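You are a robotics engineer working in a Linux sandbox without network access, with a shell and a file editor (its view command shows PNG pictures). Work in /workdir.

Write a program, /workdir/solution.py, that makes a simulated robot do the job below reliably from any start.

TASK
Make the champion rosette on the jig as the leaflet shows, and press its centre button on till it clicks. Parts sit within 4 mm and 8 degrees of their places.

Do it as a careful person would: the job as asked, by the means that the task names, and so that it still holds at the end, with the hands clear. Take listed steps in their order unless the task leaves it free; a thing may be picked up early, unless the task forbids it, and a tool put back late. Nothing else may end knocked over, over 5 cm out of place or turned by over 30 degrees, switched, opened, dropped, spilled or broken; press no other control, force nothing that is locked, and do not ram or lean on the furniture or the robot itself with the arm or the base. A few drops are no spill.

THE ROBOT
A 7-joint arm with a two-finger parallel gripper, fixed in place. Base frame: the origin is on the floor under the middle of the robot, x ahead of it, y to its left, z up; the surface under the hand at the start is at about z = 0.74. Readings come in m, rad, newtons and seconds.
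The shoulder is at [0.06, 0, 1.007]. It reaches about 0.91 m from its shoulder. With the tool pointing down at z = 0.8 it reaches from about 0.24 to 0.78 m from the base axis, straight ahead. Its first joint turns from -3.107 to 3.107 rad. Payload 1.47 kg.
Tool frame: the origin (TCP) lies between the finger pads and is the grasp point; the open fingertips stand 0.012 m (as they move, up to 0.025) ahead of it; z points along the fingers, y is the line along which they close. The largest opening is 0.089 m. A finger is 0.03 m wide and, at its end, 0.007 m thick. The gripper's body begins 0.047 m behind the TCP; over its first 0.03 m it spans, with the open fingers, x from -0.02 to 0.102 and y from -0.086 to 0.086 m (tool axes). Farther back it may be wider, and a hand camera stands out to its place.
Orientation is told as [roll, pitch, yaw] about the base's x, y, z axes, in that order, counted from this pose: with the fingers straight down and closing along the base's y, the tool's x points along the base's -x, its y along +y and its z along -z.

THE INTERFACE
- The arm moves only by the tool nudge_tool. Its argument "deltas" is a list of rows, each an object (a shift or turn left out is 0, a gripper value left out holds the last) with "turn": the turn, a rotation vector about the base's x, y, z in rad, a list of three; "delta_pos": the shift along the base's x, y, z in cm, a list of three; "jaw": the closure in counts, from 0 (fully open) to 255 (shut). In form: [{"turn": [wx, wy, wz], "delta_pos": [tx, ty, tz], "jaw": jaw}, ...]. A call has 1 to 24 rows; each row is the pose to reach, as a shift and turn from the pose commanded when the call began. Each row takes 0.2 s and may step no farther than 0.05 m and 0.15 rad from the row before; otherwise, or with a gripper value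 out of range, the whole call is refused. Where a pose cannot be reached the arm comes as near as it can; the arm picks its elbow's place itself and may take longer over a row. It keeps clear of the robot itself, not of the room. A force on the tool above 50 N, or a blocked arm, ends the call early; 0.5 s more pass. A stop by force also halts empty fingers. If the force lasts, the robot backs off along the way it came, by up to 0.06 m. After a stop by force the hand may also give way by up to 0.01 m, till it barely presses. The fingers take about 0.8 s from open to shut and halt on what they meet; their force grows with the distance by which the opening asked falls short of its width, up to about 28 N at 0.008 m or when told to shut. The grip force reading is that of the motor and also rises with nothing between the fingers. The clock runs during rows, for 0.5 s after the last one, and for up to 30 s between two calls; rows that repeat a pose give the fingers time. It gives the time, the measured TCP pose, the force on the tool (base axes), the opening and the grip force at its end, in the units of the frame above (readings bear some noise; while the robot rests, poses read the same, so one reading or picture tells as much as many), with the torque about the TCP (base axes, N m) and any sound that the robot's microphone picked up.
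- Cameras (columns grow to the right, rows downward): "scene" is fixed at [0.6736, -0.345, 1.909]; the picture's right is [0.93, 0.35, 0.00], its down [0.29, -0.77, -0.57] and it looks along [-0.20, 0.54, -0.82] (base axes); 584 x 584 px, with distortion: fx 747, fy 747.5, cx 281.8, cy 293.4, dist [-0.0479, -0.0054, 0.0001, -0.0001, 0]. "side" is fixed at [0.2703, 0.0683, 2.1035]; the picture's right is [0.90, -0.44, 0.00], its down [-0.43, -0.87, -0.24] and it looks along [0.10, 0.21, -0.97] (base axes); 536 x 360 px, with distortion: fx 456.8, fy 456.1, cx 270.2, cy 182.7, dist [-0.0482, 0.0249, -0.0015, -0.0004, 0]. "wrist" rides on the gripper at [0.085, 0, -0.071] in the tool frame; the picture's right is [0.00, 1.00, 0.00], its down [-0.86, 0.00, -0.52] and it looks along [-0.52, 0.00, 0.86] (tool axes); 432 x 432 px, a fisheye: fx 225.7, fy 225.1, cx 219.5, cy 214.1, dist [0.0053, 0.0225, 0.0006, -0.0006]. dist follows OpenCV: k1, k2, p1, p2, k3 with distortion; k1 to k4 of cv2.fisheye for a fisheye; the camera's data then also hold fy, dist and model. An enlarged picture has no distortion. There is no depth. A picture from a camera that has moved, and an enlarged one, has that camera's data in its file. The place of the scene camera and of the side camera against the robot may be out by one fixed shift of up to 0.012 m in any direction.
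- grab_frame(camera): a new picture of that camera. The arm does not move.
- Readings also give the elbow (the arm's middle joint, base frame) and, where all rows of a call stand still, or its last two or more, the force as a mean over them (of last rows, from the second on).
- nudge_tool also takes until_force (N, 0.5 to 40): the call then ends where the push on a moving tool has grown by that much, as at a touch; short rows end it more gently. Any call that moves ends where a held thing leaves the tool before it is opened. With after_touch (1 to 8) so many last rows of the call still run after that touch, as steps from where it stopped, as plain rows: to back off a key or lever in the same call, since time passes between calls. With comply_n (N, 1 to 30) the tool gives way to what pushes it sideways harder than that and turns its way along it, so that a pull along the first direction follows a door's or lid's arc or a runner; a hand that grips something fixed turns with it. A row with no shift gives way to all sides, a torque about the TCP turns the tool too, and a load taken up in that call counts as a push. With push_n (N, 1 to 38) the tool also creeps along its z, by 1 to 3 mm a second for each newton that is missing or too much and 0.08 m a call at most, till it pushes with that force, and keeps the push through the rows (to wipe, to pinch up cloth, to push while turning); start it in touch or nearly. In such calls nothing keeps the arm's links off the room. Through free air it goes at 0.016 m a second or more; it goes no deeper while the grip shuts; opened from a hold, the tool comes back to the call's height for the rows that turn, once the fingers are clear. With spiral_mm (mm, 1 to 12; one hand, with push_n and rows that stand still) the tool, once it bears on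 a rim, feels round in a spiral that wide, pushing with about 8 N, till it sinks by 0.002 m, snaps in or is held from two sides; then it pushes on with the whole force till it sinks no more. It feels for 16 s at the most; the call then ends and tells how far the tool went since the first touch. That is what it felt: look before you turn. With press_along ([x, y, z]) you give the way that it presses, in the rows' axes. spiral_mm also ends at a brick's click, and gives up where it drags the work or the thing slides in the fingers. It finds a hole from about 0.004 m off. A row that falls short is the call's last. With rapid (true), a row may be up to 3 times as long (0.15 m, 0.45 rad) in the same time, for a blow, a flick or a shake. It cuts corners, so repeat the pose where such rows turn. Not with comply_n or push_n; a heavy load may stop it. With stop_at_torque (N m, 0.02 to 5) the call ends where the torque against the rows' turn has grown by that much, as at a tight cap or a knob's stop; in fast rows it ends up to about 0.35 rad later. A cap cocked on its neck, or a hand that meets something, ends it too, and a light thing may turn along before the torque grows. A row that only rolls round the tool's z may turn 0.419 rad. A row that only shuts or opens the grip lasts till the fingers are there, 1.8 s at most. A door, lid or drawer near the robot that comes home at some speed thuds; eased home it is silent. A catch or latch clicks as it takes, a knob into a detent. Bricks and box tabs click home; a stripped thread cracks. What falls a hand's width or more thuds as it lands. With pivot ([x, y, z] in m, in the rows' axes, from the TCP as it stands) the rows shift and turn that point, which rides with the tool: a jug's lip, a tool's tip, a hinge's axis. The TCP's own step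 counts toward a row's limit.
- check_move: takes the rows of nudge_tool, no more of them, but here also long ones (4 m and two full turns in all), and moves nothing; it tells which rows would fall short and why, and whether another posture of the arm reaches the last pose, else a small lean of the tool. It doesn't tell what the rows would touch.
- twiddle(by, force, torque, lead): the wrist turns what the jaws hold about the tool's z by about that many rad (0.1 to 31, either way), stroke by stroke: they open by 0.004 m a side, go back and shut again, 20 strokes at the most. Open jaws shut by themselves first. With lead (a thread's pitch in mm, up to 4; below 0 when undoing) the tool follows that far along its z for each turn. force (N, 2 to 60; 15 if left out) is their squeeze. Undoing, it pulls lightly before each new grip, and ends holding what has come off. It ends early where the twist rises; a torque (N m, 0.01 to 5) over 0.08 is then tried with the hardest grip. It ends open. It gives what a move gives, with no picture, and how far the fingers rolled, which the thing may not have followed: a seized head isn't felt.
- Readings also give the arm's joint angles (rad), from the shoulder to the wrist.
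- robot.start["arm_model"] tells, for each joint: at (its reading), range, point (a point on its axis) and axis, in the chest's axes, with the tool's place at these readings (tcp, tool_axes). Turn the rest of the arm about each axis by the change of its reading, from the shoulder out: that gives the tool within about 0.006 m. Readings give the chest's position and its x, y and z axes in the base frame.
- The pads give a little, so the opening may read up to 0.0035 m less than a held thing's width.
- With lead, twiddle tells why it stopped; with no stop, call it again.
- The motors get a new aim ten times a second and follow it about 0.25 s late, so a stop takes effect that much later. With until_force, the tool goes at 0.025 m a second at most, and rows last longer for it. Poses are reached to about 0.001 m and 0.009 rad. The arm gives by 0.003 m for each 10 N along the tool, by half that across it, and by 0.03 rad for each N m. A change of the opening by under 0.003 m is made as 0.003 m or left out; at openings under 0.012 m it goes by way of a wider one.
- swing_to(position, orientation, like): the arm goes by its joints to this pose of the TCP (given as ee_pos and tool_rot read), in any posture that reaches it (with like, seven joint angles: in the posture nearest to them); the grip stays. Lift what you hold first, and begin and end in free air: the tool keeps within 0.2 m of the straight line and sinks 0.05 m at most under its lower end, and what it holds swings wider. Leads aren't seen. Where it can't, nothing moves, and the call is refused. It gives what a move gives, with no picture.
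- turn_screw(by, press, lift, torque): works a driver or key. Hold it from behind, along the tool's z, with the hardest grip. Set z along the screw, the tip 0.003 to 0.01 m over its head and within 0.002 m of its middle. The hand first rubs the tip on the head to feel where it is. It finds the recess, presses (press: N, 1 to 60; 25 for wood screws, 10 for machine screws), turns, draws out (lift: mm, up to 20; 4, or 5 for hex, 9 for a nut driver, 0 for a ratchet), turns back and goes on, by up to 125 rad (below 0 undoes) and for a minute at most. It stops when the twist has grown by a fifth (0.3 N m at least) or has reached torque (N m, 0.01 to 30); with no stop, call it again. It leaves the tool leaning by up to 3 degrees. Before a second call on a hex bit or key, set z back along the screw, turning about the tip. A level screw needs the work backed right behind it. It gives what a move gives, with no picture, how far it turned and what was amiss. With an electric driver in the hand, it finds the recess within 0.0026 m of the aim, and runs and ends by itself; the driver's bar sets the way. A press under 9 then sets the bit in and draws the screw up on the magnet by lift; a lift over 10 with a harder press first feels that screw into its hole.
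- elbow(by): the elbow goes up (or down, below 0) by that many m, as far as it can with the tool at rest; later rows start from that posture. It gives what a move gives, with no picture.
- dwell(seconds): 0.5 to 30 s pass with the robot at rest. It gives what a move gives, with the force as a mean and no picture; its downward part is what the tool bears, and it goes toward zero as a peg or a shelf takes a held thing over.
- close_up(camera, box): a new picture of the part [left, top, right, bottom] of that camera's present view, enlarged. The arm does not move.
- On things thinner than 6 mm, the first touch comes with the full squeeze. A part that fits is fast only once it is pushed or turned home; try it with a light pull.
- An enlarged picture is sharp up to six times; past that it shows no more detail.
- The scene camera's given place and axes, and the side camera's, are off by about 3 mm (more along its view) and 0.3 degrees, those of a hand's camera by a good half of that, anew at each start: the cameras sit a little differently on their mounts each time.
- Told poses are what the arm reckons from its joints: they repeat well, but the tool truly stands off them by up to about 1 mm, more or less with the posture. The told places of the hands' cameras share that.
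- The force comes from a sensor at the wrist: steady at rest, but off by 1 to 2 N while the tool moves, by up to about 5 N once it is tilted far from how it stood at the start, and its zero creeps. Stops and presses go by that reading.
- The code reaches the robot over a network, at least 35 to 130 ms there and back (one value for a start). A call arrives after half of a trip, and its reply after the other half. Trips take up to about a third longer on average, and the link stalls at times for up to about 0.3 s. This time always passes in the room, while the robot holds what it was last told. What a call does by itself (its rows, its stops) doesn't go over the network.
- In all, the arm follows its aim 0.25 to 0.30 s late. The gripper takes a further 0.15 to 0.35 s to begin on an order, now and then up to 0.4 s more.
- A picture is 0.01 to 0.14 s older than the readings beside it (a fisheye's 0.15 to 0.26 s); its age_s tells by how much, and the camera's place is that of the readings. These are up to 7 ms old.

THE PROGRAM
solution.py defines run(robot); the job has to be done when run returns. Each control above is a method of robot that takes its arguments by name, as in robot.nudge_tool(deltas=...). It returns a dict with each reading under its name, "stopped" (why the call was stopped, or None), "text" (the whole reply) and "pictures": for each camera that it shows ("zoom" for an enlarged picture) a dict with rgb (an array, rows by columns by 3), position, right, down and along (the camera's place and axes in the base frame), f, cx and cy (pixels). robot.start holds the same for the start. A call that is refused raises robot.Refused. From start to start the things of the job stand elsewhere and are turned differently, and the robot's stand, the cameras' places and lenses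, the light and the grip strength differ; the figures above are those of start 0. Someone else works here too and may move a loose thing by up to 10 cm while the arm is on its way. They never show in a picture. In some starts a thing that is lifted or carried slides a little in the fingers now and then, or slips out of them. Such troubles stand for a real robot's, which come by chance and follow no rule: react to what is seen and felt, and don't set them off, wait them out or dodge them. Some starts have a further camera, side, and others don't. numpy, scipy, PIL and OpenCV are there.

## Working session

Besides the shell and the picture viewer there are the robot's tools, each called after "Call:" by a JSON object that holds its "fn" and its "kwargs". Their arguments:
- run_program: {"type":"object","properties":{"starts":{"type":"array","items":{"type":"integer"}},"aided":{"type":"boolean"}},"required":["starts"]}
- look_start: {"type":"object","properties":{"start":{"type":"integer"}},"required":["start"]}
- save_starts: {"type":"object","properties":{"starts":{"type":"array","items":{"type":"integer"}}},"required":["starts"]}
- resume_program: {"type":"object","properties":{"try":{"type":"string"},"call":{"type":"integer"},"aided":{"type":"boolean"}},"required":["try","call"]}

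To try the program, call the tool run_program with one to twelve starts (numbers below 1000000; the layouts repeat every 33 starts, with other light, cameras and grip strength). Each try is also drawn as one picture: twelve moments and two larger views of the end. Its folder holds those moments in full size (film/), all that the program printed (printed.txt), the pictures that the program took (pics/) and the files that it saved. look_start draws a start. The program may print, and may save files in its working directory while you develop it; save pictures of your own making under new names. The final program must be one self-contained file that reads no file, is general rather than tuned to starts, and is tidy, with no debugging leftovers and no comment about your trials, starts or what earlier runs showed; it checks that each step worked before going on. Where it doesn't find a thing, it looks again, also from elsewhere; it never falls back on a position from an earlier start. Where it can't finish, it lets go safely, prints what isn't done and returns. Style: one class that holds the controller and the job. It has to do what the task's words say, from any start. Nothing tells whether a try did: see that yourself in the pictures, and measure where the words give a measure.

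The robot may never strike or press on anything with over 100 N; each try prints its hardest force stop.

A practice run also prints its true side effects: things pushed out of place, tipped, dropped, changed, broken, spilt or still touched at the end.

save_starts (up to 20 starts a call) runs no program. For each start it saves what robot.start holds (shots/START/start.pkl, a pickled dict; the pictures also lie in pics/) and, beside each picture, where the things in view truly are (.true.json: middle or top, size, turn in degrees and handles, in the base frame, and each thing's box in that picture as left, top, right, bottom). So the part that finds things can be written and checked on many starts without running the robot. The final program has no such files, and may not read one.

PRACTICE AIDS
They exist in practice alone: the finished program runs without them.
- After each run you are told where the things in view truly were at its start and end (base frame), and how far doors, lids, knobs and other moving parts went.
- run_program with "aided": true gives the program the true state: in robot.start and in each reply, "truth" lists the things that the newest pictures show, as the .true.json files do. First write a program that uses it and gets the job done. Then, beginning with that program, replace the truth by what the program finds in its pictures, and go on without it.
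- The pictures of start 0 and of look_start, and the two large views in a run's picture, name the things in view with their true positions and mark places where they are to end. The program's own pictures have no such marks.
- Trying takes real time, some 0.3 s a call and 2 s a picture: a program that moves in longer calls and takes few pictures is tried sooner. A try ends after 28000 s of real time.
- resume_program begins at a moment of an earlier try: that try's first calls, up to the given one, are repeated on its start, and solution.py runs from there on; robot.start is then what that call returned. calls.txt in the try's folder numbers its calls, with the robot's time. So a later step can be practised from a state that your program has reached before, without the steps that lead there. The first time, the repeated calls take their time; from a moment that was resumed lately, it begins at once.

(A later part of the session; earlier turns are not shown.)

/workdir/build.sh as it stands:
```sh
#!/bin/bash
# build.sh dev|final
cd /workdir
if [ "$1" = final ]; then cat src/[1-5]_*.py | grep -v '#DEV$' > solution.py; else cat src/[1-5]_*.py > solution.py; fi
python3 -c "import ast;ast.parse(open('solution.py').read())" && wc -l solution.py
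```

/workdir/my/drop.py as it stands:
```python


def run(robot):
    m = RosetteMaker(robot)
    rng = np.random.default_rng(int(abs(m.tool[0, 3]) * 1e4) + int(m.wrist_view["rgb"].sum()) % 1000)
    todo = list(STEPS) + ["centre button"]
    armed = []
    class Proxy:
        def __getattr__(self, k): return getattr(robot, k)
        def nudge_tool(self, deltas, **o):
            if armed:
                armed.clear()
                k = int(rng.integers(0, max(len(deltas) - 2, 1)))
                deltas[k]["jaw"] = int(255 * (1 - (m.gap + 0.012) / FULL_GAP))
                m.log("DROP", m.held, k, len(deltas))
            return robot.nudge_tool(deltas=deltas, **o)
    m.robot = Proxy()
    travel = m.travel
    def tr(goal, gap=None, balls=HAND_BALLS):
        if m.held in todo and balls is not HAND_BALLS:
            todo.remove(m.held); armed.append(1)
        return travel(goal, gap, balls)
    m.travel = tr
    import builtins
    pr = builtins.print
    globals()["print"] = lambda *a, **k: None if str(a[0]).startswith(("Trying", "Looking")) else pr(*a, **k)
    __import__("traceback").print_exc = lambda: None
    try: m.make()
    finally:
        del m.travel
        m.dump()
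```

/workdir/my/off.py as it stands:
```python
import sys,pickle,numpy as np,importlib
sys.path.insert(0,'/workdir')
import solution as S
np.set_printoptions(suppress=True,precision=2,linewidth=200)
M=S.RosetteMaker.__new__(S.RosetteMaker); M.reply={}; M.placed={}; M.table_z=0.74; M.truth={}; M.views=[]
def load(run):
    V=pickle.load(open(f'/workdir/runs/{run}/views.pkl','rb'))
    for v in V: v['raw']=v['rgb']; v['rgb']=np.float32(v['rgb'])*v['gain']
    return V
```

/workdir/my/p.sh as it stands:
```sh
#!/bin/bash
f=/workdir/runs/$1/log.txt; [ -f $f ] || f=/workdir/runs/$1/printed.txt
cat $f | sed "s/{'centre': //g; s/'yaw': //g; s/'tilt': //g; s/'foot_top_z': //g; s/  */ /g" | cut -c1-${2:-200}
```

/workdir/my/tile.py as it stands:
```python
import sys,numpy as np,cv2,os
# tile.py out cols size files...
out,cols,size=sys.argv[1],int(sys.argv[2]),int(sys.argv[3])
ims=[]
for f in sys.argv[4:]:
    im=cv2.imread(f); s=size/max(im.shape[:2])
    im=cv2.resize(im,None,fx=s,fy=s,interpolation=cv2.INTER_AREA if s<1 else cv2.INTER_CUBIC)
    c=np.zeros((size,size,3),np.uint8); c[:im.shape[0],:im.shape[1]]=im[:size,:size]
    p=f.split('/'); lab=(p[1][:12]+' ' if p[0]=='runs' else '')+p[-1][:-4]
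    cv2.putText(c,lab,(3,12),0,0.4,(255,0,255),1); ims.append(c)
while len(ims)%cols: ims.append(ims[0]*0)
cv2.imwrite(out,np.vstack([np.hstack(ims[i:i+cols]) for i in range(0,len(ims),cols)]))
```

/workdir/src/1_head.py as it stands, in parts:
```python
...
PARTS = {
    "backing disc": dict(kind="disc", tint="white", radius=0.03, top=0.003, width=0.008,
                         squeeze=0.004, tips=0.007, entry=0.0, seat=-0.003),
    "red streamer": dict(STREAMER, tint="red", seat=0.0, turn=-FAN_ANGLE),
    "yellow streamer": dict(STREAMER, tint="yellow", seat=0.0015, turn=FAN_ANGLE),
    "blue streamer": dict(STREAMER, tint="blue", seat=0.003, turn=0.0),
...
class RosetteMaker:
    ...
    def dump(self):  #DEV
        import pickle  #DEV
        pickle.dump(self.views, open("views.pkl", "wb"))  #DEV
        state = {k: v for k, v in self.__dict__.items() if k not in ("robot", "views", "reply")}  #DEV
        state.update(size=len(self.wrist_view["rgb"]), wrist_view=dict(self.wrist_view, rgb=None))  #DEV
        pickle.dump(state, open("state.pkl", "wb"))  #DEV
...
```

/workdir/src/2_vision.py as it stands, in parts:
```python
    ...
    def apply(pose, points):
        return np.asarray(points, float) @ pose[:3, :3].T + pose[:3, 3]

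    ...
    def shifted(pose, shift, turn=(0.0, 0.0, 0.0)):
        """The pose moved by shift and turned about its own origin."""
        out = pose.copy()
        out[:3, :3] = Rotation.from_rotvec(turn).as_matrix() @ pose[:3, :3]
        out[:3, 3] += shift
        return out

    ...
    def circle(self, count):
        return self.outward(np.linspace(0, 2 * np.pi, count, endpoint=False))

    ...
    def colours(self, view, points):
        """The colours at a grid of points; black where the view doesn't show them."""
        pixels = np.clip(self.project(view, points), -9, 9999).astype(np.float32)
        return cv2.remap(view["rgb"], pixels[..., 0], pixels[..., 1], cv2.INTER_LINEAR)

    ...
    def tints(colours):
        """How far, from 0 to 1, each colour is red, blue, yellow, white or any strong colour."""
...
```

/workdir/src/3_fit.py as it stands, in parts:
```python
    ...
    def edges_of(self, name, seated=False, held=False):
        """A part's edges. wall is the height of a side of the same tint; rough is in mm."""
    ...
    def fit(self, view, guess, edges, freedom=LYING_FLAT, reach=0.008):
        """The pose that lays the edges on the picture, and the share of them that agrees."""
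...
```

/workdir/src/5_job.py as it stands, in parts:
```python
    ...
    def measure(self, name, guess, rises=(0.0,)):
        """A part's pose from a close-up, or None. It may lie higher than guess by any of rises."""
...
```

Call:
{"fn": "run_program", "kwargs": {"starts": [1,2,4,7,9,14,15,19,22,27], "aided": true}}

```text
start 1: the program ran to its end; ended at 752 s after 554 calls; force stops 0; side effects: none; picture: runs/020_start1/film.png
truly, at the start (base frame, m): backing disc middle [0.382, 0.599, 0.755], turned 18.0 degrees; red streamer middle [0.282, 0.464, 0.753], turned -56.0 degrees; yellow streamer middle [0.252, 0.509, 0.753], turned -56.0 degrees; blue streamer middle [0.313, 0.418, 0.753], turned -56.0 degrees; blue frill middle [0.685, 0.253, 0.749], turned -56.0 degrees; red frill middle [0.554, 0.148, 0.748], turned -122.0 degrees; yellow frill middle [0.771, 0.051, 0.746], turned -48.0 degrees; centre button middle [0.864, 0.267, 0.747], turned -157.0 degrees; streamer rest middle [0.278, 0.461, 0.746], turned -56.0 degrees; rosette leaflet middle [0.686, 0.605, 0.873], turned -36.0 degrees
truly, at the end (base frame, m): red streamer middle [0.472, 0.371, 0.757], turned -69.0 degrees; yellow streamer middle [0.503, 0.335, 0.758], turned -29.0 degrees; blue streamer middle [0.489, 0.345, 0.759], turned -43.0 degrees; blue frill middle [0.537, 0.396, 0.769], turned -29.0 degrees; red frill middle [0.537, 0.396, 0.771], turned -92.0 degrees; yellow frill middle [0.549, 0.387, 0.784], turned -8.0 degrees; centre button middle [0.864, 0.267, 0.747], turned -157.0 degrees; streamer rest middle [0.267, 0.467, 0.746], turned -59.0 degrees; rosette leaflet middle [0.686, 0.605, 0.873], turned -36.0 degrees
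Not done: the yellow frill was not found lying right side up and within reach; the yellow frill is not on; the centre button is not on; the centre button is not pressed home.

start 2: the program ran to its end; ended at 196 s after 133 calls; force stops 0; side effects: none; picture: runs/020_start2/film.png
truly, at the start (base frame, m): backing disc middle [0.039, 0.615, 0.755], turned -170.0 degrees; red streamer middle [0.26, 0.612, 0.753], turned -48.0 degrees; yellow streamer middle [0.223, 0.653, 0.753], turned -48.0 degrees; blue streamer middle [0.296, 0.571, 0.753], turned -48.0 degrees; blue frill middle [0.73, 0.327, 0.749], turned -73.0 degrees; red frill middle [0.515, 0.266, 0.748], turned -50.0 degrees; yellow frill middle [0.583, 0.103, 0.746], turned 28.0 degrees; centre button middle [0.675, 0.158, 0.747], turned 98.0 degrees
truly, at the end (base frame, m): backing disc middle [0.467, 0.467, 0.768], turned 145.0 degrees; red streamer middle [0.405, 0.437, 0.757], turned -65.0 degrees; yellow streamer middle [0.335, 0.56, 0.75], turned -40.0 degrees; blue streamer middle [0.295, 0.572, 0.753], turned -49.0 degrees; blue frill middle [0.73, 0.327, 0.749], turned -73.0 degrees; red frill middle [0.515, 0.266, 0.748], turned -50.0 degrees; yellow frill middle [0.583, 0.103, 0.746], turned 28.0 degrees; centre button middle [0.675, 0.158, 0.747], turned 98.0 degrees; streamer rest middle [0.255, 0.61, 0.746], turned -49.0 degrees; rosette leaflet middle [0.571, 0.676, 0.873], turned -35.0 degrees
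Not done: the yellow streamer lies where the hand can't take it; the yellow streamer is not on; the blue streamer is not on; the blue frill is not on; the red frill is not on; the yellow frill is not on; the centre button is not on; the centre button is not pressed home.

start 4: the program ran to its end; ended at 203 s after 144 calls; force stops 0; side effects: none; picture: runs/020_start4/film.png
truly, at the start (base frame, m): backing disc middle [0.081, 0.382, 0.755], turned 49.0 degrees; red streamer middle [0.136, 0.552, 0.753], turned -22.0 degrees; yellow streamer middle [0.085, 0.572, 0.753], turned -22.0 degrees; blue streamer middle [0.187, 0.532, 0.753], turned -22.0 degrees; blue frill middle [0.499, 0.302, 0.749], turned -51.0 degrees; red frill middle [0.348, 0.17, 0.748], turned -174.0 degrees; yellow frill middle [0.532, 0.097, 0.746], turned -83.0 degrees; centre button middle [0.626, 0.261, 0.747], turned -51.0 degrees; streamer rest middle [0.134, 0.547, 0.746], turned -22.0 degrees
truly, at the end (base frame, m): backing disc middle [0.361, 0.432, 0.768], turned 0.0 degrees; red streamer middle [0.298, 0.403, 0.757], turned -65.0 degrees; yellow streamer middle [0.225, 0.49, 0.741], turned -30.0 degrees; blue streamer middle [0.188, 0.54, 0.753], turned -22.0 degrees; blue frill middle [0.499, 0.302, 0.749], turned -51.0 degrees; red frill middle [0.348, 0.17, 0.748], turned -174.0 degrees; yellow frill middle [0.532, 0.097, 0.746], turned -83.0 degrees; centre button middle [0.626, 0.261, 0.747], turned -51.0 degrees; rosette leaflet middle [0.582, 0.581, 0.873], turned -32.0 degrees; streamer rest middle [0.134, 0.552, 0.746], turned -23.0 degrees
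Not done: the yellow streamer lies where the hand can't take it; the yellow streamer is not on; the blue streamer is not on; the blue frill is not on; the red frill is not on; the yellow frill is not on; the centre button is not on; the centre button is not pressed home.

start 7: the program ran to its end; ended at 279 s after 193 calls; force stops 0; side effects: none; picture: runs/020_start7/film.png
truly, at the start (base frame, m): backing disc middle [0.07, 0.737, 0.755], turned -66.0 degrees; red streamer middle [0.19, 0.606, 0.753], turned -56.0 degrees; yellow streamer middle [0.159, 0.652, 0.753], turned -56.0 degrees; blue streamer middle [0.22, 0.56, 0.753], turned -56.0 degrees; blue frill middle [0.626, 0.422, 0.749], turned -153.0 degrees; red frill middle [0.723, 0.246, 0.748], turned 43.0 degrees; yellow frill middle [0.526, 0.315, 0.746], turned 66.0 degrees; centre button middle [0.446, 0.2, 0.747], turned 38.0 degrees; streamer rest middle [0.185, 0.603, 0.746], turned -56.0 degrees
truly, at the end (base frame, m): backing disc middle [0.431, 0.502, 0.768], turned -115.0 degrees; red streamer middle [0.277, 0.563, 0.741], turned -56.0 degrees; yellow streamer middle [0.15, 0.666, 0.753], turned -54.0 degrees; blue streamer middle [0.212, 0.58, 0.753], turned -50.0 degrees; blue frill middle [0.626, 0.422, 0.749], turned -153.0 degrees; red frill middle [0.723, 0.246, 0.748], turned 43.0 degrees; yellow frill middle [0.526, 0.315, 0.746], turned 66.0 degrees; centre button middle [0.446, 0.2, 0.747], turned 38.0 degrees; streamer rest middle [0.177, 0.618, 0.746], turned -53.0 degrees
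Not done: the red streamer could not be brought to its place; the red streamer is not on; the yellow streamer is not on; the blue streamer is not on; the blue frill is not on; the red frill is not on; the yellow frill is not on; the centre button is not on; the centre button is not pressed home.

start 9: the program ran to its end; ended at 486 s after 332 calls; force stops 0; side effects: none; picture: runs/020_start9/film.png
truly, at the start (base frame, m): backing disc middle [0.343, 0.622, 0.755], turned 11.0 degrees; red streamer middle [0.176, 0.576, 0.753], turned -47.0 degrees; yellow streamer middle [0.139, 0.617, 0.753], turned -47.0 degrees; blue streamer middle [0.214, 0.536, 0.753], turned -47.0 degrees; blue frill middle [0.659, 0.334, 0.749], turned -45.0 degrees; red frill middle [0.471, 0.175, 0.748], turned -148.0 degrees; yellow frill middle [0.61, 0.082, 0.746], turned 74.0 degrees; centre button middle [0.756, 0.26, 0.747], turned -32.0 degrees
truly, at the end (base frame, m): red streamer middle [0.406, 0.435, 0.757], turned -63.0 degrees; yellow streamer middle [0.437, 0.404, 0.758], turned -26.0 degrees; blue streamer middle [0.422, 0.414, 0.759], turned -41.0 degrees; blue frill middle [0.487, 0.458, 0.785], turned -30.0 degrees; red frill middle [0.471, 0.175, 0.748], turned -148.0 degrees; yellow frill middle [0.61, 0.082, 0.746], turned 74.0 degrees; centre button middle [0.756, 0.26, 0.747], turned -32.0 degrees; streamer rest middle [0.17, 0.575, 0.746], turned -47.0 degrees
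Not done: the blue frill was not found lying right side up and within reach; the blue frill is not on; the red frill is not on; the yellow frill is not on; the centre button is not on; the centre button is not pressed home.

start 14: the program ran to its end; ended at 922 s after 631 calls; force stops 0; side effects: none; picture: runs/020_start14/film.png
truly, at the start (base frame, m): backing disc middle [0.414, 0.559, 0.755], turned 144.0 degrees; red streamer middle [0.192, 0.497, 0.753], turned -29.0 degrees; yellow streamer middle [0.144, 0.523, 0.753], turned -29.0 degrees; blue streamer middle [0.241, 0.471, 0.753], turned -29.0 degrees; blue frill middle [0.646, 0.293, 0.749], turned 7.0 degrees; red frill middle [0.501, 0.122, 0.748], turned 138.0 degrees; yellow frill middle [0.635, 0.092, 0.746], turned -45.0 degrees; centre button middle [0.726, 0.196, 0.747], turned 149.0 degrees; streamer rest middle [0.19, 0.492, 0.746], turned -29.0 degrees
truly, at the end (base frame, m): red streamer middle [0.404, 0.366, 0.757], turned -64.0 degrees; yellow streamer middle [0.44, 0.332, 0.758], turned -23.0 degrees; blue streamer middle [0.416, 0.348, 0.759], turned -46.0 degrees; blue frill middle [0.467, 0.396, 0.77], turned 22.0 degrees; red frill middle [0.467, 0.396, 0.771], turned 166.0 degrees; yellow frill middle [0.467, 0.396, 0.773], turned -13.0 degrees; centre button middle [0.466, 0.396, 0.779], turned -47.0 degrees; streamer rest middle [0.191, 0.493, 0.746], turned -28.0 degrees; rosette leaflet middle [0.713, 0.549, 0.873], turned -47.0 degrees
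The rosette is finished.

start 15: the program ran to its end; ended at 698 s after 521 calls; force stops 0; side effects: none; picture: runs/020_start15/film.png
truly, at the start (base frame, m): backing disc middle [0.709, 0.149, 0.755], turned 38.0 degrees; red streamer middle [0.455, 0.215, 0.753], turned -83.0 degrees; yellow streamer middle [0.448, 0.27, 0.753], turned -83.0 degrees; blue streamer middle [0.461, 0.161, 0.753], turned -83.0 degrees; blue frill middle [0.646, -0.291, 0.749], turned -91.0 degrees; red frill middle [0.461, -0.274, 0.748], turned -172.0 degrees; yellow frill middle [0.517, -0.43, 0.746], turned -82.0 degrees; centre button middle [0.689, -0.453, 0.747], turned 124.0 degrees
truly, at the end (base frame, m): red streamer middle [0.546, -0.024, 0.757], turned -112.0 degrees; yellow streamer middle [0.544, -0.074, 0.758], turned -70.0 degrees; blue streamer middle [0.54, -0.048, 0.759], turned -92.0 degrees; blue frill middle [0.61, -0.051, 0.769], turned -68.0 degrees; red frill middle [0.61, -0.051, 0.771], turned -139.0 degrees; yellow frill middle [0.61, -0.05, 0.773], turned -34.0 degrees; centre button middle [0.61, -0.051, 0.779], turned -90.0 degrees; streamer rest middle [0.453, 0.218, 0.746], turned -80.0 degrees; rosette leaflet middle [0.872, -0.17, 0.873], turned -81.0 degrees
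The rosette is finished.

start 19: the program ran to its end; ended at 176 s after 114 calls; force stops 0; side effects: none; picture: runs/020_start19/film.png
truly, at the start (base frame, m): backing disc middle [0.87, 0.148, 0.755], turned 127.0 degrees; red streamer middle [0.59, 0.19, 0.753], turned -90.0 degrees; yellow streamer middle [0.59, 0.245, 0.753], turned -90.0 degrees; blue streamer middle [0.59, 0.135, 0.753], turned -90.0 degrees; blue frill middle [0.688, -0.282, 0.749], turned -146.0 degrees; red frill middle [0.739, -0.477, 0.748], turned 41.0 degrees; yellow frill middle [0.53, -0.251, 0.746], turned 50.0 degrees; centre button middle [0.492, -0.138, 0.747], turned -57.0 degrees; streamer rest middle [0.584, 0.19, 0.746], turned -90.0 degrees
truly, at the end (base frame, m): backing disc middle [0.766, 0.011, 0.771], turned 132.0 degrees; red streamer middle [0.59, 0.19, 0.753], turned -90.0 degrees; yellow streamer middle [0.59, 0.245, 0.753], turned -90.0 degrees; blue streamer middle [0.59, 0.135, 0.753], turned -90.0 degrees; blue frill middle [0.688, -0.282, 0.749], turned -146.0 degrees; red frill middle [0.739, -0.477, 0.748], turned 41.0 degrees; yellow frill middle [0.53, -0.251, 0.746], turned 50.0 degrees; centre button middle [0.492, -0.138, 0.747], turned -57.0 degrees; streamer rest middle [0.584, 0.19, 0.746], turned -90.0 degrees
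Not done: the backing disc could not be brought to its place; the backing disc is not on; the red streamer is not on; the yellow streamer is not on; the blue streamer is not on; the blue frill is not on; the red frill is not on; the yellow frill is not on; the centre button is not on; the centre button is not pressed home.

start 22: the program ran to its end; ended at 1119 s after 756 calls; force stops 0; side effects: none; picture: runs/020_start22/film.png
truly, at the start (base frame, m): backing disc middle [0.212, 0.675, 0.755], turned -22.0 degrees; red streamer middle [0.125, 0.534, 0.753], turned -58.0 degrees; yellow streamer middle [0.096, 0.58, 0.753], turned -58.0 degrees; blue streamer middle [0.155, 0.487, 0.753], turned -58.0 degrees; blue frill middle [0.573, 0.338, 0.749], turned -41.0 degrees; red frill middle [0.492, 0.223, 0.748], turned -50.0 degrees; yellow frill middle [0.379, 0.152, 0.746], turned -157.0 degrees; centre button middle [0.647, 0.243, 0.747], turned 4.0 degrees; rosette leaflet middle [0.577, 0.636, 0.873], turned -40.0 degrees; streamer rest middle [0.12, 0.531, 0.746], turned -58.0 degrees
truly, at the end (base frame, m): red streamer middle [0.334, 0.436, 0.757], turned -65.0 degrees; yellow streamer middle [0.368, 0.402, 0.758], turned -24.0 degrees; blue streamer middle [0.344, 0.421, 0.759], turned -49.0 degrees; blue frill middle [0.396, 0.467, 0.769], turned -39.0 degrees; red frill middle [0.397, 0.466, 0.771], turned -40.0 degrees; yellow frill middle [0.397, 0.466, 0.773], turned -147.0 degrees; centre button middle [0.396, 0.466, 0.779], turned -44.0 degrees; rosette leaflet middle [0.577, 0.636, 0.873], turned -40.0 degrees; streamer rest middle [0.098, 0.551, 0.746], turned -53.0 degrees
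Not done: the blue streamer is 4 degrees off its outline.

start 27: the program ran to its end; ended at 904 s after 632 calls; force stops 0; side effects: none; picture: runs/020_start27/film.png
truly, at the start (base frame, m): backing disc middle [0.359, 0.619, 0.755], turned 19.0 degrees; red streamer middle [0.249, 0.468, 0.753], turned -61.0 degrees; yellow streamer middle [0.222, 0.517, 0.753], turned -61.0 degrees; blue streamer middle [0.275, 0.42, 0.753], turned -61.0 degrees; blue frill middle [0.67, 0.278, 0.749], turned 146.0 degrees; red frill middle [0.549, 0.106, 0.748], turned 82.0 degrees; yellow frill middle [0.77, 0.161, 0.746], turned 172.0 degrees; centre button middle [0.667, 0.031, 0.747], turned 38.0 degrees; streamer rest middle [0.244, 0.465, 0.746], turned -61.0 degrees
truly, at the end (base frame, m): red streamer middle [0.474, 0.366, 0.757], turned -64.0 degrees; yellow streamer middle [0.51, 0.333, 0.758], turned -23.0 degrees; blue streamer middle [0.486, 0.348, 0.759], turned -47.0 degrees; blue frill middle [0.537, 0.397, 0.769], turned 171.0 degrees; red frill middle [0.537, 0.397, 0.771], turned 121.0 degrees; yellow frill middle [0.538, 0.397, 0.773], turned -151.0 degrees; centre button middle [0.537, 0.396, 0.779], turned -45.0 degrees; streamer rest middle [0.252, 0.451, 0.746], turned -62.0 degrees; rosette leaflet middle [0.761, 0.519, 0.873], turned -33.0 degrees
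The rosette is finished.
```

```bash
cd /workdir; cat runs/020_*/log.txt | grep -c DROP; for s in 19 7; do echo == $s; my/p.sh 020_start$s 150 | grep -E "DROP|take|flat|SETBACK|SLID|spotted|measure [a-z]* [a-z]* \[" | tac | sed '/DROP/q' | tac | uniq -f1 | head -24; done; for s in 1 9 2 4; do echo == $s; my/p.sh 020_start$s 150 | grep -E "measure" | tail -1; done; echo == 22; my/p.sh 020_start22 150 | grep -E "TAIL|DRAG|DROP|STARTED" | awk '/TAIL/{printf "%s ", $NF; if ($3=="blue") print ""; next} {print}' | tail -42 | tr '\n' ';'
f=""; for s in 1 9 2 4 7 19; do f="$f $(ls runs/020_start$s/pics/*_zoom.png | tail -$([ $s = 7 ] && echo 2 || echo 1) | head -1)"; done; for s in 2 4; do f="$f $(ls runs/020_start$s/pics/*_wrist.png | tail -1)"; done; python3 my/tile.py /tmp/a.png 4 380 $f
```

```text
57
== 19
[55.2] DROP backing disc 4 9
[57.6] SETBACK backing disc the backing disc is not in the fingers
[60.9] measure backing disc [0.766, 0.011, 0.771], 132.0, 0, [0.756, 0.786]}
[70.3] take gap 3.6 0.2 [0.1, -0.1, 0.0] lean 0.256 turn 0.156 short -0.237 ahead 0.0
[70.3] SETBACK backing disc the backing disc is not in the fingers
[73.7] measure backing disc [0.766, 0.011, 0.771], 132.0, 0, [0.756, 0.786]}
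[82.2] take gap 3.2 0.1 [0.0, 0.1, 0.0] lean 0.256 turn 0.128 short -0.31 ahead 0.0
[82.2] SETBACK backing disc the backing disc is not in the fingers
[85.4] measure backing disc [0.766, 0.011, 0.771], 132.0, 0, [0.756, 0.786]}
[93.9] take gap 4.8 0.0 [0.2, 0.0, 0.0] lean 0.256 turn 0.12 short -0.028 ahead 0.028
[93.9] SETBACK backing disc the backing disc is not in the fingers
[97.2] measure backing disc [0.766, 0.011, 0.771], 132.0, 0, [0.756, 0.786]}
[106.3] take gap 3.2 0.0 [0.3, 0.0, -0.1] lean 0.256 turn 0.088 short -0.611 ahead -0.028
[106.3] SETBACK backing disc the backing disc is not in the fingers
[109.7] measure backing disc [0.766, 0.011, 0.771], 132.0, 0, [0.756, 0.786]}
[118.7] take gap 2.8 0.0 [0.2, 0.0, 0.1] lean 0.256 turn 0.199 short -0.038 ahead 0.0
[118.7] SETBACK backing disc the backing disc is not in the fingers
[122.1] measure backing disc [0.766, 0.011, 0.771], 132.0, 0, [0.756, 0.786]}
[131.0] take gap 3.6 0.1 [0.1, 0.1, 0.0] lean 0.324 turn 0.076 short -0.786 ahead 0.05
[131.0] SETBACK backing disc the backing disc is not in the fingers
[134.4] measure backing disc [0.766, 0.011, 0.771], 132.0, 0, [0.756, 0.786]}
[143.0] take gap 3.2 0.0 [0.3, -0.1, 0.0] lean 0.286 turn 0.216 short -0.224 ahead 0.0
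[143.0] SETBACK backing disc the backing disc is not in the fingers
[146.4] measure backing disc [0.766, 0.011, 0.771], 132.0, 0, [0.756, 0.786]}
== 7
[108.4] DROP red streamer 3 9
[110.8] SETBACK red streamer the red streamer is not in the fingers
[114.0] measure red streamer [0.29, 0.545, 0.749], -61.0, 14, [0.74, 0.759]}
[120.2] measure backing disc [0.431, 0.502, 0.768], -115.0, 0, [0.753, 0.783]}
[132.5] SLID [-17.65 17.7 0. ] [1.3, -1.2, 3.2]
[135.7] measure red streamer [0.289, 0.546, 0.741], -59.0, 0, [0.74, 0.742]}
[140.6] measure backing disc [0.431, 0.502, 0.768], -115.0, 0, [0.753, 0.783]}
[149.9] SLID [-17.65 17.7 0. ] [0.3, 0.0, 0.7]
[154.2] measure red streamer [0.288, 0.547, 0.741], -59.0, 0, [0.74, 0.742]}
[159.2] measure backing disc [0.431, 0.502, 0.768], -115.0, 0, [0.753, 0.783]}
[169.3] SLID [-17.65 17.7 0. ] [0.2, -0.9, 1.8]
[172.8] measure red streamer [0.28, 0.556, 0.741], -59.0, 0, [0.74, 0.742]}
[177.9] measure backing disc [0.431, 0.502, 0.768], -115.0, 0, [0.753, 0.783]}
[185.7] flat
[187.8] take gap 24.5 0.6 [0.0, 0.4, 5.9] lean 20.589 turn -39.392 short 7.06 ahead -0.028
[187.8] SETBACK red streamer the red streamer is not in the fingers
[192.5] measure red streamer [0.28, 0.557, 0.741], -59.0, 0, [0.74, 0.742]}
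[194.7] measure backing disc [0.431, 0.502, 0.768], -115.0, 0, [0.753, 0.783]}
[200.9] flat
[200.9] SETBACK red streamer the fingers met something above the red streamer
[205.8] measure red streamer [0.28, 0.557, 0.741], -59.0, 0, [0.74, 0.742]}
[208.0] measure backing disc [0.431, 0.502, 0.768], -115.0, 0, [0.753, 0.783]}
[219.8] SLID [-17.65 17.7 0. ] [1.4, -0.4, 2.6]
[223.1] measure red streamer [0.274, 0.562, 0.741], -56.0, 0, [0.74, 0.742]}
== 1
[699.7] measure yellow frill [0.549, 0.387, 0.784], -8.0, 19, [0.763, 0.805]}
== 9
[433.8] measure blue frill [0.486, 0.459, 0.786], -29.0, 21, [0.75, 0.821]}
== 2
[191.8] measure yellow streamer [0.335, 0.56, 0.75], -40.0, 6, [0.74, 0.76]}
== 4
[194.0] measure yellow streamer [0.225, 0.49, 0.741], -30.0, 0, [0.74, 0.742]}
== 22
[271.8] STARTED red streamer 0;[297.0] DROP yellow streamer 6 13;[348.1] DROP blue streamer 2 9;[530.4] STARTED blue streamer 0;-1.2 -0.7 -6.2 ;[551.3] DRAG blue streamer -6.2 [-0.8, 0.9, 3.1];3.8 3.9 -1.1 ;[566.7] DRAG yellow streamer 3.9 [0.3, -1.7, 3.6];1.5 1.2 -3.7 ;[583.0] DRAG blue streamer -3.7 [-0.7, 0.5, 3.0];4.2 4.0 -1.0 ;[598.5] DRAG red streamer 4.2 [-0.1, -1.0, 2.7];2.1 2.5 -3.0 ;[614.0] DRAG blue streamer -3.0 [-0.3, 0.6, 3.3];4.2 4.7 -0.8 ;[630.3] DRAG yellow streamer 4.7 [1.5, 0.0, 2.8];2.1 1.9 -3.0 ;[644.3] DRAG blue streamer -3.0 [-0.6, -0.7, 2.1];2.2 1.9 -3.0 ;[658.9] DRAG blue streamer -3.0 [-1.1, 1.5, 3.2];5.4 5.3 0.2 ;[675.5] DRAG red streamer 5.4 [0.7, -1.0, 3.7];1.9 2.6 -3.1 ;[691.0] DRAG blue streamer -3.1 [-2.0, -0.1, 3.9];5.0 5.0 -0.1 ;[712.9] DROP blue frill 4 9;[742.6] STARTED blue frill 0;4.9 5.3 -0.4 ;[761.4] DRAG blue streamer 2.45 [0.3, -1.5, 2.8];4.6 4.7 -0.6 ;[777.4] DRAG blue streamer 2.05 [0.7, -1.3, 3.2];2.3 2.7 -2.6 ;[799.4] DROP red frill 8 11;[830.1] STARTED red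 frill 0;2.1 2.3 -2.8 ;[853.6] DROP yellow frill 0 13;[896.2] STARTED yellow frill 1;1.9 2.2 -3.0 ;[921.1] DROP centre button 2 13;[1044.5] DROP centre button 13 23;[1086.6] STARTED centre button 1;1.1 1.2 -3.9 ;
```

View /tmp/a.png

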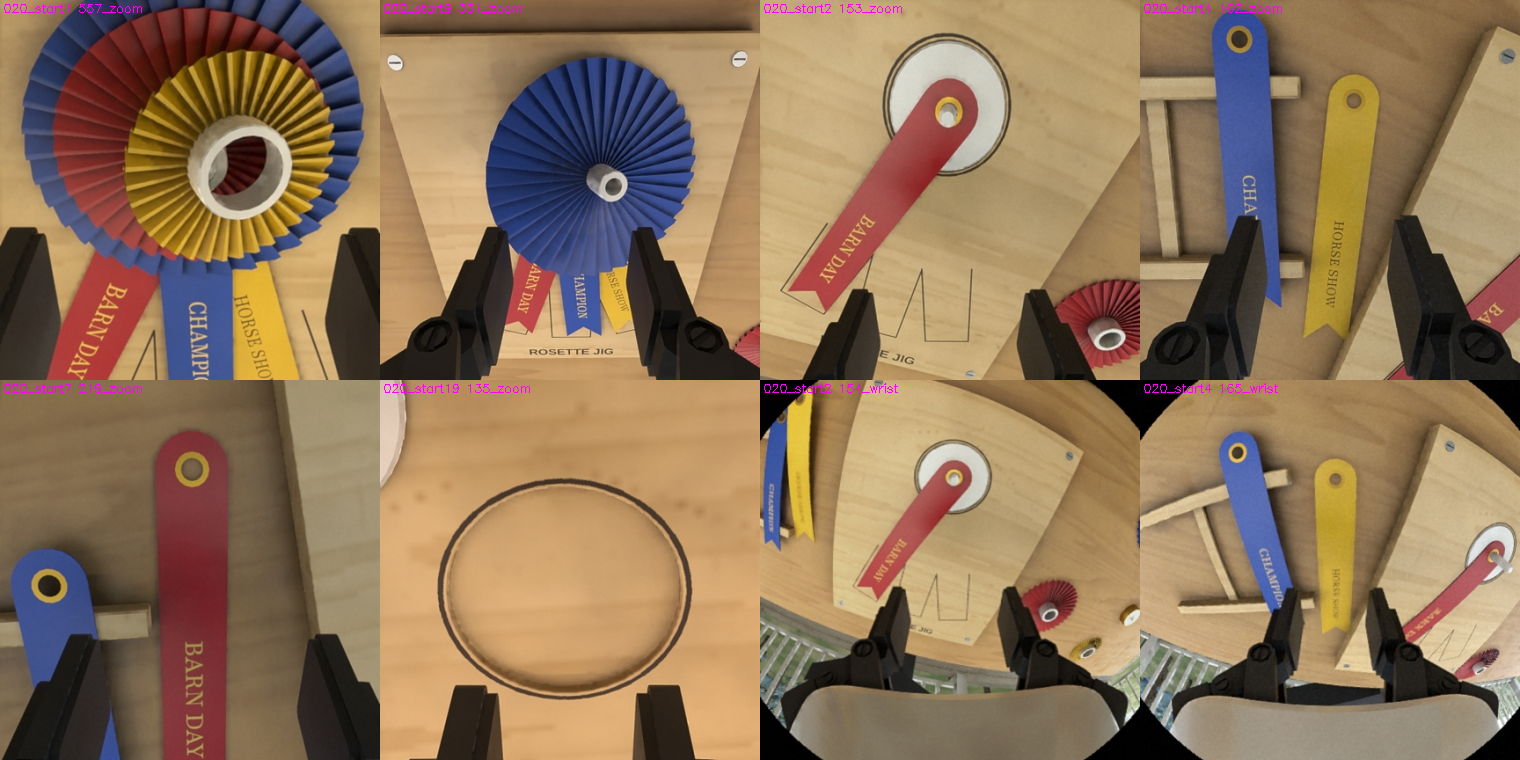

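```bash
cd /workdir
./build.sh dev; cat > my/tv.py <<'EOF'
# collects measure views with truth into /tmp/tv.pkl
import sys,glob,os; sys.path.insert(0,'/workdir/my')
from off import *
out=[]
for d in sorted(sum([glob.glob(f'/workdir/runs/{r}_start*') for r in sys.argv[1:]],[])):
    st=pickle.load(open(d+'/state.pkl','rb'))
    for v in pickle.load(open(d+'/views.pkl','rb')):
        if v.get('name') and v.get('truth'): out.append(dict(v,run=os.path.basename(d),jig=st['jig']))
pickle.dump(out,open('/tmp/tv.pkl','wb')); print(len(out))
seen=set()
for v in out:
    k=(v['run'],v['name'],v['truth']['tilt'],v['held'])
    if v['truth']['tilt']>4 and k not in seen: seen.add(k); print(v['run'][4:],v['t'],v['name'],v['truth']['tilt'],'H'*v['held'],end='; ')
EOF
python3 my/tv.py 016 017 020; echo; my/p.sh 020_start22 170 | awk -F'[][]' '$2>495 && $2<540' | grep -v " fit" | tail -22
```

```text
1310 solution.py
1771
start116 162.8 yellow streamer 31 H; start116 166.5 yellow streamer 35 ; start122 120.6 red streamer 11 ; start122 145.9 red streamer 12 H; start122 149.3 red streamer 9 ; start122 171.9 red streamer 9 H; start122 176.4 red streamer 10 H; start122 183.2 red streamer 8 H; start122 341.5 blue streamer 24 ; start14 95.4 red streamer 28 ; start14 165.0 red streamer 18 ; start14 264.9 red streamer 19 ; start20 92.2 red streamer 18 ; start27 111.9 red streamer 6 ; start27 131.0 red streamer 6 H; start27 134.6 red streamer 14 ; start27 145.1 red streamer 11 ; start27 156.3 red streamer 10 H; start27 242.4 yellow streamer 5 H; start27 269.2 yellow streamer 17 H; start27 274.3 yellow streamer 12 H; start27 276.7 yellow streamer 9 H; start27 281.7 yellow streamer 7 H; start27 407.4 blue streamer 7 H; start27 438.3 blue streamer 5 H; start4 258.2 yellow streamer 5 H; start4 328.1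 yellow streamer 6 H; start7 95.4 red streamer 18 ; start116 307.6 centre button 180 ; start1 104.9 red streamer 6 H; start1 107.8 red streamer 6 ; start1 129.3 red streamer 15 H; start1 143.8 red streamer 5 ; start1 163.2 red streamer 16 H; start1 225.3 red streamer 5 H; start1 251.6 yellow streamer 6 H; start1 254.7 yellow streamer 6 ; start1 281.5 yellow streamer 14 H; start1 307.3 yellow streamer 12 H; start1 315.5 yellow streamer 8 H; start1 696.6 yellow frill 19 H; start1 699.7 yellow frill 19 ; start14 321.4 blue streamer 10 H; start14 565.1 red frill 12 H; start14 568.7 red frill 12 ; start15 315.5 yellow streamer 10 ; start15 326.7 yellow streamer 10 H; start15 499.2 red frill 18 H; start15 502.3 red frill 18 ; start15 515.6 red frill 17 H; start15 557.3 yellow frill 20 H; start15 560.7 yellow frill 20 ; start2 188.1 yellow streamer 6 H; start2 191.8 yellow streamer 6 ; start22 164.2 red streamer 22 H; start22 168.3 red streamer 22 ; start22 350.6 blue streamer 14 H; start22 353.9 blue streamer 14 ; start22 802.2 red frill 21 H; start22 805.7 red frill 21 ; start27 109.1 red streamer 10 H; start27 112.4 red streamer 10 ; start27 147.0 red streamer 14 H; start27 217.1 yellow streamer 5 H; start27 222.8 yellow streamer 6 H; start27 227.8 yellow streamer 10 ; start27 239.0 yellow streamer 10 H; start27 249.1 yellow streamer 9 H; start27 273.6 blue streamer 7 H; start27 276.8 blue streamer 7 ; start27 297.4 blue streamer 6 H; start27 506.9 blue frill 16 H; start27 510.4 blue frill 16 ; start27 589.3 red frill 6 H; start27 592.6 red frill 6 ; start27 617.2 red frill 7 H; start27 657.5 yellow frill 19 H; start27 660.9 yellow frill 19 ; start4 167.4 yellow streamer 25 H; start4 170.9 yellow streamer 25 ; start4 188.0 yellow streamer 26 H; start7 110.8 red streamer 14 H;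 start7 114.0 red streamer 14 ; start9 430.6 blue frill 21 H; start9 433.8 blue frill 21 ; 
[498.3] measure blue streamer held [0.218, 0.487, 0.741], -46.0, 1, [0.74, 0.742]}
[503.8] EXTRA {'stopped': 'stopped in row 7: the held thing left the tool; the commanded pose is now the measured one'}
[503.8] SETBACK blue streamer stopped in row 7: the held thing left the tool; the commanded pose is now the measured one
[506.6] measure blue streamer [0.332, 0.428, 0.759], -41.0, 2, [0.756, 0.762]}
[506.6] PLACE blue streamer [-2.96 22.67 -0.04 -0.1 0.21 4. ]
[508.5] measure yellow streamer [0.367, 0.403, 0.758], -25.0, 1, [0.756, 0.76]}
[508.5] PLACE yellow streamer [-0.71 0.08 -0.74 0. 0. 0.28]
[517.4] flat
[519.1] take gap 25.2 3.9 [-0.1, -0.4, 4.2] lean 19.883 turn -8.409 short 3.165 ahead 0.028
[519.1] measure blue streamer held [0.331, 0.43, 0.759], -43.0, 1, [0.757, 0.761]}
[523.6] measure blue streamer held [0.347, 0.416, 0.803], -45.0, 1, [0.801, 0.805]}
[525.7] measure blue streamer held [0.347, 0.417, 0.789], -45.0, 1, [0.787, 0.791]}
[530.4] tap blue streamer [ 0.34 0.22 -5.48] [0.1, -0.5, 0.7] False [ 0.44 -0.87 -0. ]
[530.4] measure blue streamer held [0.348, 0.417, 0.778], -45.0, 3, [0.773, 0.783]}
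[530.4] STARTED blue streamer 0
[532.5] lowered [-0.1 -0.44 13.92 -0.06 -0.85 -0.01] [0.8, -0.3, 0.8] True
[535.8] measure blue streamer [0.342, 0.424, 0.759], -51.0, 1, [0.757, 0.762]}
[535.8] tilted 0.386 [ 0.06 0.08 0.56 6.92 -4.18 0.62]
[535.8] blue streamer below 0.75
[538.4] near 0.765 [-0.16 -0.99 0. ]
[538.4] measure blue streamer [0.342, 0.424, 0.759], -51.0, 1, [0.757, 0.762]}
[538.4] PLACE blue streamer [ 0.02 0.54 -0.65 0. -0. -6.15]
```

```bash
cd /workdir && for r in 017 020; do cat runs/${r}_*/log.txt | grep lowered | sed 's/[][]/ /g' | awk '{n++} $5>2.0{printf "%s ", $5} END{print " of", n}'; done; cat > /tmp/t1.py <<'EOF'
import sys; sys.path.insert(0,'/workdir/my')
from off import *
import time
V=pickle.load(open('/tmp/tv.pkl','rb'))
for v in V:
    t=v['truth']; name=v['name']
    if v['held'] or not 4<t['tilt']<90 or np.linalg.norm(np.array(t['centre'][:2])-M.apply(v['guess'],(-.07*('streamer' in name),0,0))[:2])>.03: continue
    if v['run'] in('016_start14','016_start116') and v['t']>200: continue
    v=dict(v,rgb=np.float32(v['rgb'])*v['gain']); M.jig=v['jig']; M.gap=v['gap']
    e=M.edges_of(name); g=v['guess']; sight=(v['camera']-g)[:3,3]
    res=[]; t0=time.time()
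    for z in .74+np.array([0,.008,.016,.026,.036,.044]):
        st=M.shifted(g,sight*(z-g[2,3])/sight[2])
        p,s=M.fit(v,st,e); p2,s2=M.fit(v,p,e,S.ANY_WAY,.004); p3,s3=M.fit(v,p2,e,S.ANY_WAY,.004)
        res.append((s,s2,s3,np.degrees(np.arccos(p3[2,2]))))
    res=np.array(res); i=res[:,2].argmax()
    print(v['run'][4:],v['t'],name,t['tilt'],res[:,:3].max(0),round(res[i,3]),round(time.time()-t0,1))
EOF
python3 /tmp/t1.py
```

```text
6.77 6.29 7.16 11.47 8.91 9.68 8.09 9.26 7.61 7.6 7.98 7.6 6.82 7.29 7.88 9.14 8.65 10.89 7.68 2.18 8.08 4.98 6.76 7.68 7.67 7. 6.54 22.73 8.87 7.67 6.69 9.24 7.41 7.01 7.92 7.16  of 95
12.76 14.92 2.27 8.71 8.91 3.55 13.4 22.15 7.82 2.46 2.91 13.92 15.63 18.99 20.91 16.57 3.35 2.02 6.83  of 52
start116 166.5 yellow streamer 35 [0.37 0.82 0.8 ] 34 1.2
start116 169.2 yellow streamer 35 [0.36 0.81 0.79] 34 1.0
start116 176.1 yellow streamer 35 [0.43 0.85 0.82] 35 1.0
start116 187.8 yellow streamer 35 [0.5  0.81 0.8 ] 34 1.0
start122 122.9 red streamer 11 [0.83 1.   1.  ] 11 0.8
start122 135.3 red streamer 11 [0.82 1.   1.  ] 11 0.8
start122 149.3 red streamer 9 [0.85 1.   1.  ] 9 0.8
start122 160.3 red streamer 9 [0.8 1.  1. ] 9 0.8
start122 343.9 blue streamer 24 [0.75 1.   1.  ] 23 0.9
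start14 95.4 red streamer 28 [0.55 1.   1.  ] 27 0.9
start14 167.8 red streamer 18 [0.8 1.  1. ] 18 0.8
start14 185.2 red streamer 18 [0.12 0.22 0.29] 45 1.2
start14 187.4 red streamer 18 [0.8 1.  1. ] 18 0.9
start20 92.2 red streamer 18 [0.73 1.   1.  ] 17 0.9
start20 108.8 red streamer 18 [0.46 1.   1.  ] 17 1.0
start20 110.8 red streamer 18 [0.77 1.   1.  ] 17 0.9
start20 129.4 red streamer 18 [0.13 0.13 0.23] 15 1.1
start20 131.5 red streamer 18 [0.77 1.   1.  ] 17 0.9
start27 111.9 red streamer 6 [1. 1. 1.] 5 0.8
start27 134.6 red streamer 14 [0.77 1.   1.  ] 14 0.8
start27 145.1 red streamer 11 [0.78 1.   1.  ] 11 0.8
start7 95.4 red streamer 18 [0.74 1.   1.  ] 16 0.9
start1 109.9 red streamer 6 [1. 1. 1.] 5 0.8
start1 143.8 red streamer 5 [1. 1. 1.] 5 0.8
start1 177.8 red streamer 5 [1. 1. 1.] 4 0.8
start1 260.5 yellow streamer 6 [0.99 1.   0.99] 4 0.8
start1 699.7 yellow frill 19 [0.28 0.33 0.4 ] 16 1.6
start14 571.8 red frill 12 [0.53 1.   1.  ] 12 1.1
start15 315.5 yellow streamer 10 [0.83 1.   1.  ] 10 1.0
start15 504.2 red frill 18 [0.44 1.   1.  ] 17 1.1
start15 560.7 yellow frill 20 [0.28 0.33 0.34] 16 1.6
start15 562.4 yellow frill 20 [0.42 0.99 0.99] 20 1.1
start22 168.3 red streamer 22 [0.61 1.   1.  ] 22 1.0
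start22 356.7 blue streamer 14 [0.79 1.   1.  ] 13 0.9
start22 807.6 red frill 21 [0.37 0.99 0.99] 21 1.2
start27 125.2 red streamer 10 [0.83 1.   1.  ] 9 0.8
start27 227.8 yellow streamer 10 [0.83 1.   1.  ] 10 0.9
start27 282.7 blue streamer 7 [0.84 1.   1.  ] 7 0.9
start27 303.0 blue streamer 7 [0.82 1.   1.  ] 7 0.9
start27 320.2 blue streamer 7 [0.82 1.   1.  ] 7 0.9
start27 512.0 blue frill 16 [0.51 0.97 0.97] 16 1.0
start27 594.8 red frill 6 [0.78 1.   1.  ] 6 1.0
start27 662.6 yellow frill 19 [0.47 0.96 0.97] 19 1.1
start4 173.8 yellow streamer 25 [0.8  0.96 0.96] 23 1.0
start7 116.4 red streamer 14 [0.81 1.   1.  ] 13 0.9
start9 433.8 blue frill 21 [0.26 0.34 0.34] 13 1.3
```

```bash
cd /workdir && for s in 1 9; do my/p.sh 020_start$s 150 | grep -E "below|spotted|near" | tail -8; done; grep -h -E "(frill|button) below" runs/020_*/log.txt | awk '{printf "%s/%s ", substr($2,1,1), $NF}'; echo; cat > /tmp/t2.py <<'EOF'
import sys; sys.path.insert(0,'/workdir/my')
from off import *
from multiprocessing import Pool
V=pickle.load(open('/tmp/tv.pkl','rb'))
def one(i):
    v=V[i]; t=v['truth']; name=v['name']
    v=dict(v,rgb=np.float32(v['rgb'])*v['gain']); M.jig=v['jig']; M.gap=v['gap']; g=v['guess']
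    seated=not v['held'] and np.linalg.norm((g-M.jig)[:2,3])<.003
    e=M.edges_of(name,seated,v['held'])
    p,s=M.fit(v,g,e); 
    p2,s2=M.fit(v,p,e,S.ANY_WAY,.004) if s<.88 else (p,s)
    part=S.PARTS[name]
    pts=M.apply(p,0.7*part['radius']*M.circle(36)+(0.003 if part['kind']=='frill' else part['top'])*S.UP)
    tint=M.tints(M.colours(v,pts[None]))[part['tint']].mean()
    d=np.linalg.norm(np.array(t['centre'][:2])-M.apply(p,(-.069*('streamer' in name),0,0))[:2])
    return (v['run'],v['t'],name,v['held'],seated,t['tilt'],s,s2,np.degrees(np.arccos(min(p2[2,2],1))),tint,d)
R=Pool().map(one,range(len(V))); pickle.dump(R,open('/tmp/R.pkl','wb'))
print('false tilt');
for r in R:
    if r[7]>max(r[6]+.1,.78) and abs(r[8]-r[5])>3.5: print(r[:6],np.array(r[6:]))
print('tint')
for n in S.STEPS:
    a=np.array([r[9] for r in R if r[2]==n and r[6]>.7 and r[10]<.005]); b=np.array([r[9] for r in R if r[2]==n and r[6]>.7 and r[10]>.02])
    print(n,len(a),np.sort(a)[:4],'wrong',b)
EOF
nproc; time python3 /tmp/t2.py
```

```text
[717.9] yellow frill spotted 0.701 [562.27 401.08 739.8 ]
[722.0] near 0.167 [-60. -46.5 0. ]
[727.2] yellow frill spotted 0.7 [562.27 401.08 739.8 ]
[733.0] near 0.156 [-61.5 -48. 0. ]
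[738.0] yellow frill spotted 0.697 [562.27 401.08 739.8 ]
[743.4] near 0.208 [-61.5 -48. 0. ]
[745.1] near 0.216 [51. 39. 0.]
[746.4] near 0.083 [-48. -39. 0.]
[445.5] blue frill spotted 0.821 [488.4 469.53 740.1 ]
[449.7] near 0.025 [-30. -57. 0.]
[453.5] blue frill spotted 0.82 [488.4 469.53 740.1 ]
[458.1] near -0.164 [ -6. -16.5 0. ]
[463.5] blue frill spotted 0.821 [488.4 469.53 740.1 ]
[469.6] near 0.004 [-30. -51. 0.]
[474.6] blue frill spotted 0.82 [488.4 469.53 740.1 ]
[480.2] near -0.0 [-30. -49.5 0. ]
b/0.815 r/0.521 y/0.388 b/0.111 r/0.036 y/0.0 c/-0.143 c/-0.21 b/0.101 r/0.57 y/0.495 c/0.121 c/0.663 b/0.858 r/0.461 y/0.0 c/0.067 c/0.876 b/0.429 r/1.0 r/0.801 y/0.59 c/0.237 c/0.253 b/0.271 
2
false tilt
('016_start116', 143.3, 'yellow streamer', False, np.False_, 0) [0.21 0.9  4.23 0.54 0.  ]
('016_start122', 145.9, 'red streamer', True, False, 12) [ 0.49  0.84 38.12  1.    0.  ]
('016_start122', 270.7, 'blue streamer', False, np.False_, 0) [0.59 0.9  4.48 0.92 0.  ]
('016_start16', 206.4, 'blue streamer', True, False, 0) [ 0.42  0.83 29.14  1.    0.  ]
('016_start16', 219.6, 'blue streamer', True, False, 0) [ 0.43  0.87 28.3   1.    0.  ]
('016_start27', 131.0, 'red streamer', True, False, 6) [ 0.44  0.87 28.72  1.    0.  ]
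('016_start27', 160.8, 'red streamer', True, False, 10) [ 0.83  0.97 14.7   1.    0.  ]
('016_start27', 163.1, 'red streamer', True, False, 10) [ 0.84  0.98 15.01  1.    0.  ]
('016_start27', 218.4, 'yellow streamer', True, False, 4) [ 0.46  0.88 26.37  1.    0.  ]
('016_start27', 242.4, 'yellow streamer', True, False, 5) [ 0.49  0.89 25.89  1.    0.  ]
('016_start27', 325.7, 'blue streamer', True, False, 2) [ 0.49  0.9  24.83  1.    0.  ]
('016_start27', 331.7, 'blue streamer', False, np.False_, 0) [0.3  0.95 4.3  0.7  0.01]
('016_start27', 341.7, 'blue streamer', True, False, 3) [ 0.5   0.9  23.96  1.    0.  ]
('016_start27', 347.3, 'blue streamer', False, np.False_, 0) [0.27 0.95 4.29 0.69 0.01]
('016_start27', 392.0, 'blue streamer', True, False, 3) [ 0.69  0.91 13.02  1.    0.  ]
('016_start27', 413.1, 'blue streamer', False, np.False_, 3) [ 0.24  0.9  10.3   0.68  0.01]
('016_start27', 458.5, 'yellow streamer', False, np.True_, 1) [ 0.63  0.81 12.41  0.85  0.  ]
('016_start4', 114.3, 'red streamer', True, False, 0) [ 0.6   0.86 26.77  1.    0.  ]
('016_start4', 117.9, 'red streamer', False, np.True_, 0) [0.6 1.  6.2 1.  0. ]
('016_start4', 142.2, 'yellow streamer', False, np.False_, 3) [0.24 0.8  8.23 0.61 0.01]
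('016_start4', 161.0, 'yellow streamer', True, False, 4) [ 0.46  0.89 24.53  1.    0.  ]
('016_start4', 188.4, 'yellow streamer', True, False, 4) [ 0.45  0.89 25.24  1.    0.  ]
('016_start4', 258.2, 'yellow streamer', True, False, 5) [ 0.48  0.89 24.2   1.    0.  ]
('016_start4', 305.5, 'yellow streamer', True, False, 5) [ 0.43  0.88 25.23  1.    0.  ]
('016_start4', 350.2, 'yellow streamer', True, False, 5) [ 0.45  0.89 23.88  1.    0.  ]
('016_start7', 159.2, 'red streamer', True, False, 0) [ 0.4   0.8  19.52  1.    0.  ]
('016_start7', 208.5, 'red streamer', True, False, 0) [ 0.41  0.84 27.58  1.    0.  ]
('016_start7', 238.2, 'red streamer', True, False, 0) [ 0.41  0.84 27.09  1.    0.  ]
('020_start14', 302.9, 'blue streamer', False, np.False_, 0) [0.22 0.99 6.33 0.61 0.01]
('020_start15', 155.7, 'red streamer', False, np.False_, 0) [0.22 0.99 4.82 0.61 0.01]
('020_start15', 169.0, 'red streamer', True, False, 0) [ 0.41  0.86 19.47  1.    0.  ]
('020_start15', 187.7, 'red streamer', True, False, 0) [ 0.45  0.88 29.17  1.    0.  ]
('020_start15', 204.5, 'red streamer', True, False, 0) [ 0.51  0.79 20.12  0.84  0.  ]
('020_start22', 419.0, 'blue streamer', False, np.False_, 0) [0.22 0.99 5.   0.61 0.01]
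('020_start7', 187.8, 'red streamer', True, False, 0) [ 0.41  0.85 18.96  1.    0.  ]
('020_start7', 257.6, 'red streamer', False, np.False_, 0) [0.21 0.96 4.37 0.61 0.01]
('020_start9', 113.4, 'backing disc', False, np.True_, 0) [0.67 0.78 4.53 0.8  0.  ]
tint
backing disc 249 [0.01 0.01 0.03 0.04] wrong [0. 0. 0. 0. 0. 0. 0. 0. 0. 0. 0. 0. 0. 0. 0. 0. 0.]
red streamer 244 [0.53 0.56 0.57 0.58] wrong []
yellow streamer 203 [0.65 0.74 0.75 0.77] wrong []
blue streamer 229 [0.83 0.83 0.83 0.83] wrong []
blue frill 123 [0.31 0.37 0.37 0.45] wrong []
red frill 122 [0.21 0.27 0.31 0.32] wrong []
yellow frill 117 [0.23 0.26 0.28 0.29] wrong []
centre button 125 [0.01 0.01 0.01 0.06] wrong []
real	1m30.393s
user	2m55.130s
sys	0m3.176s
```

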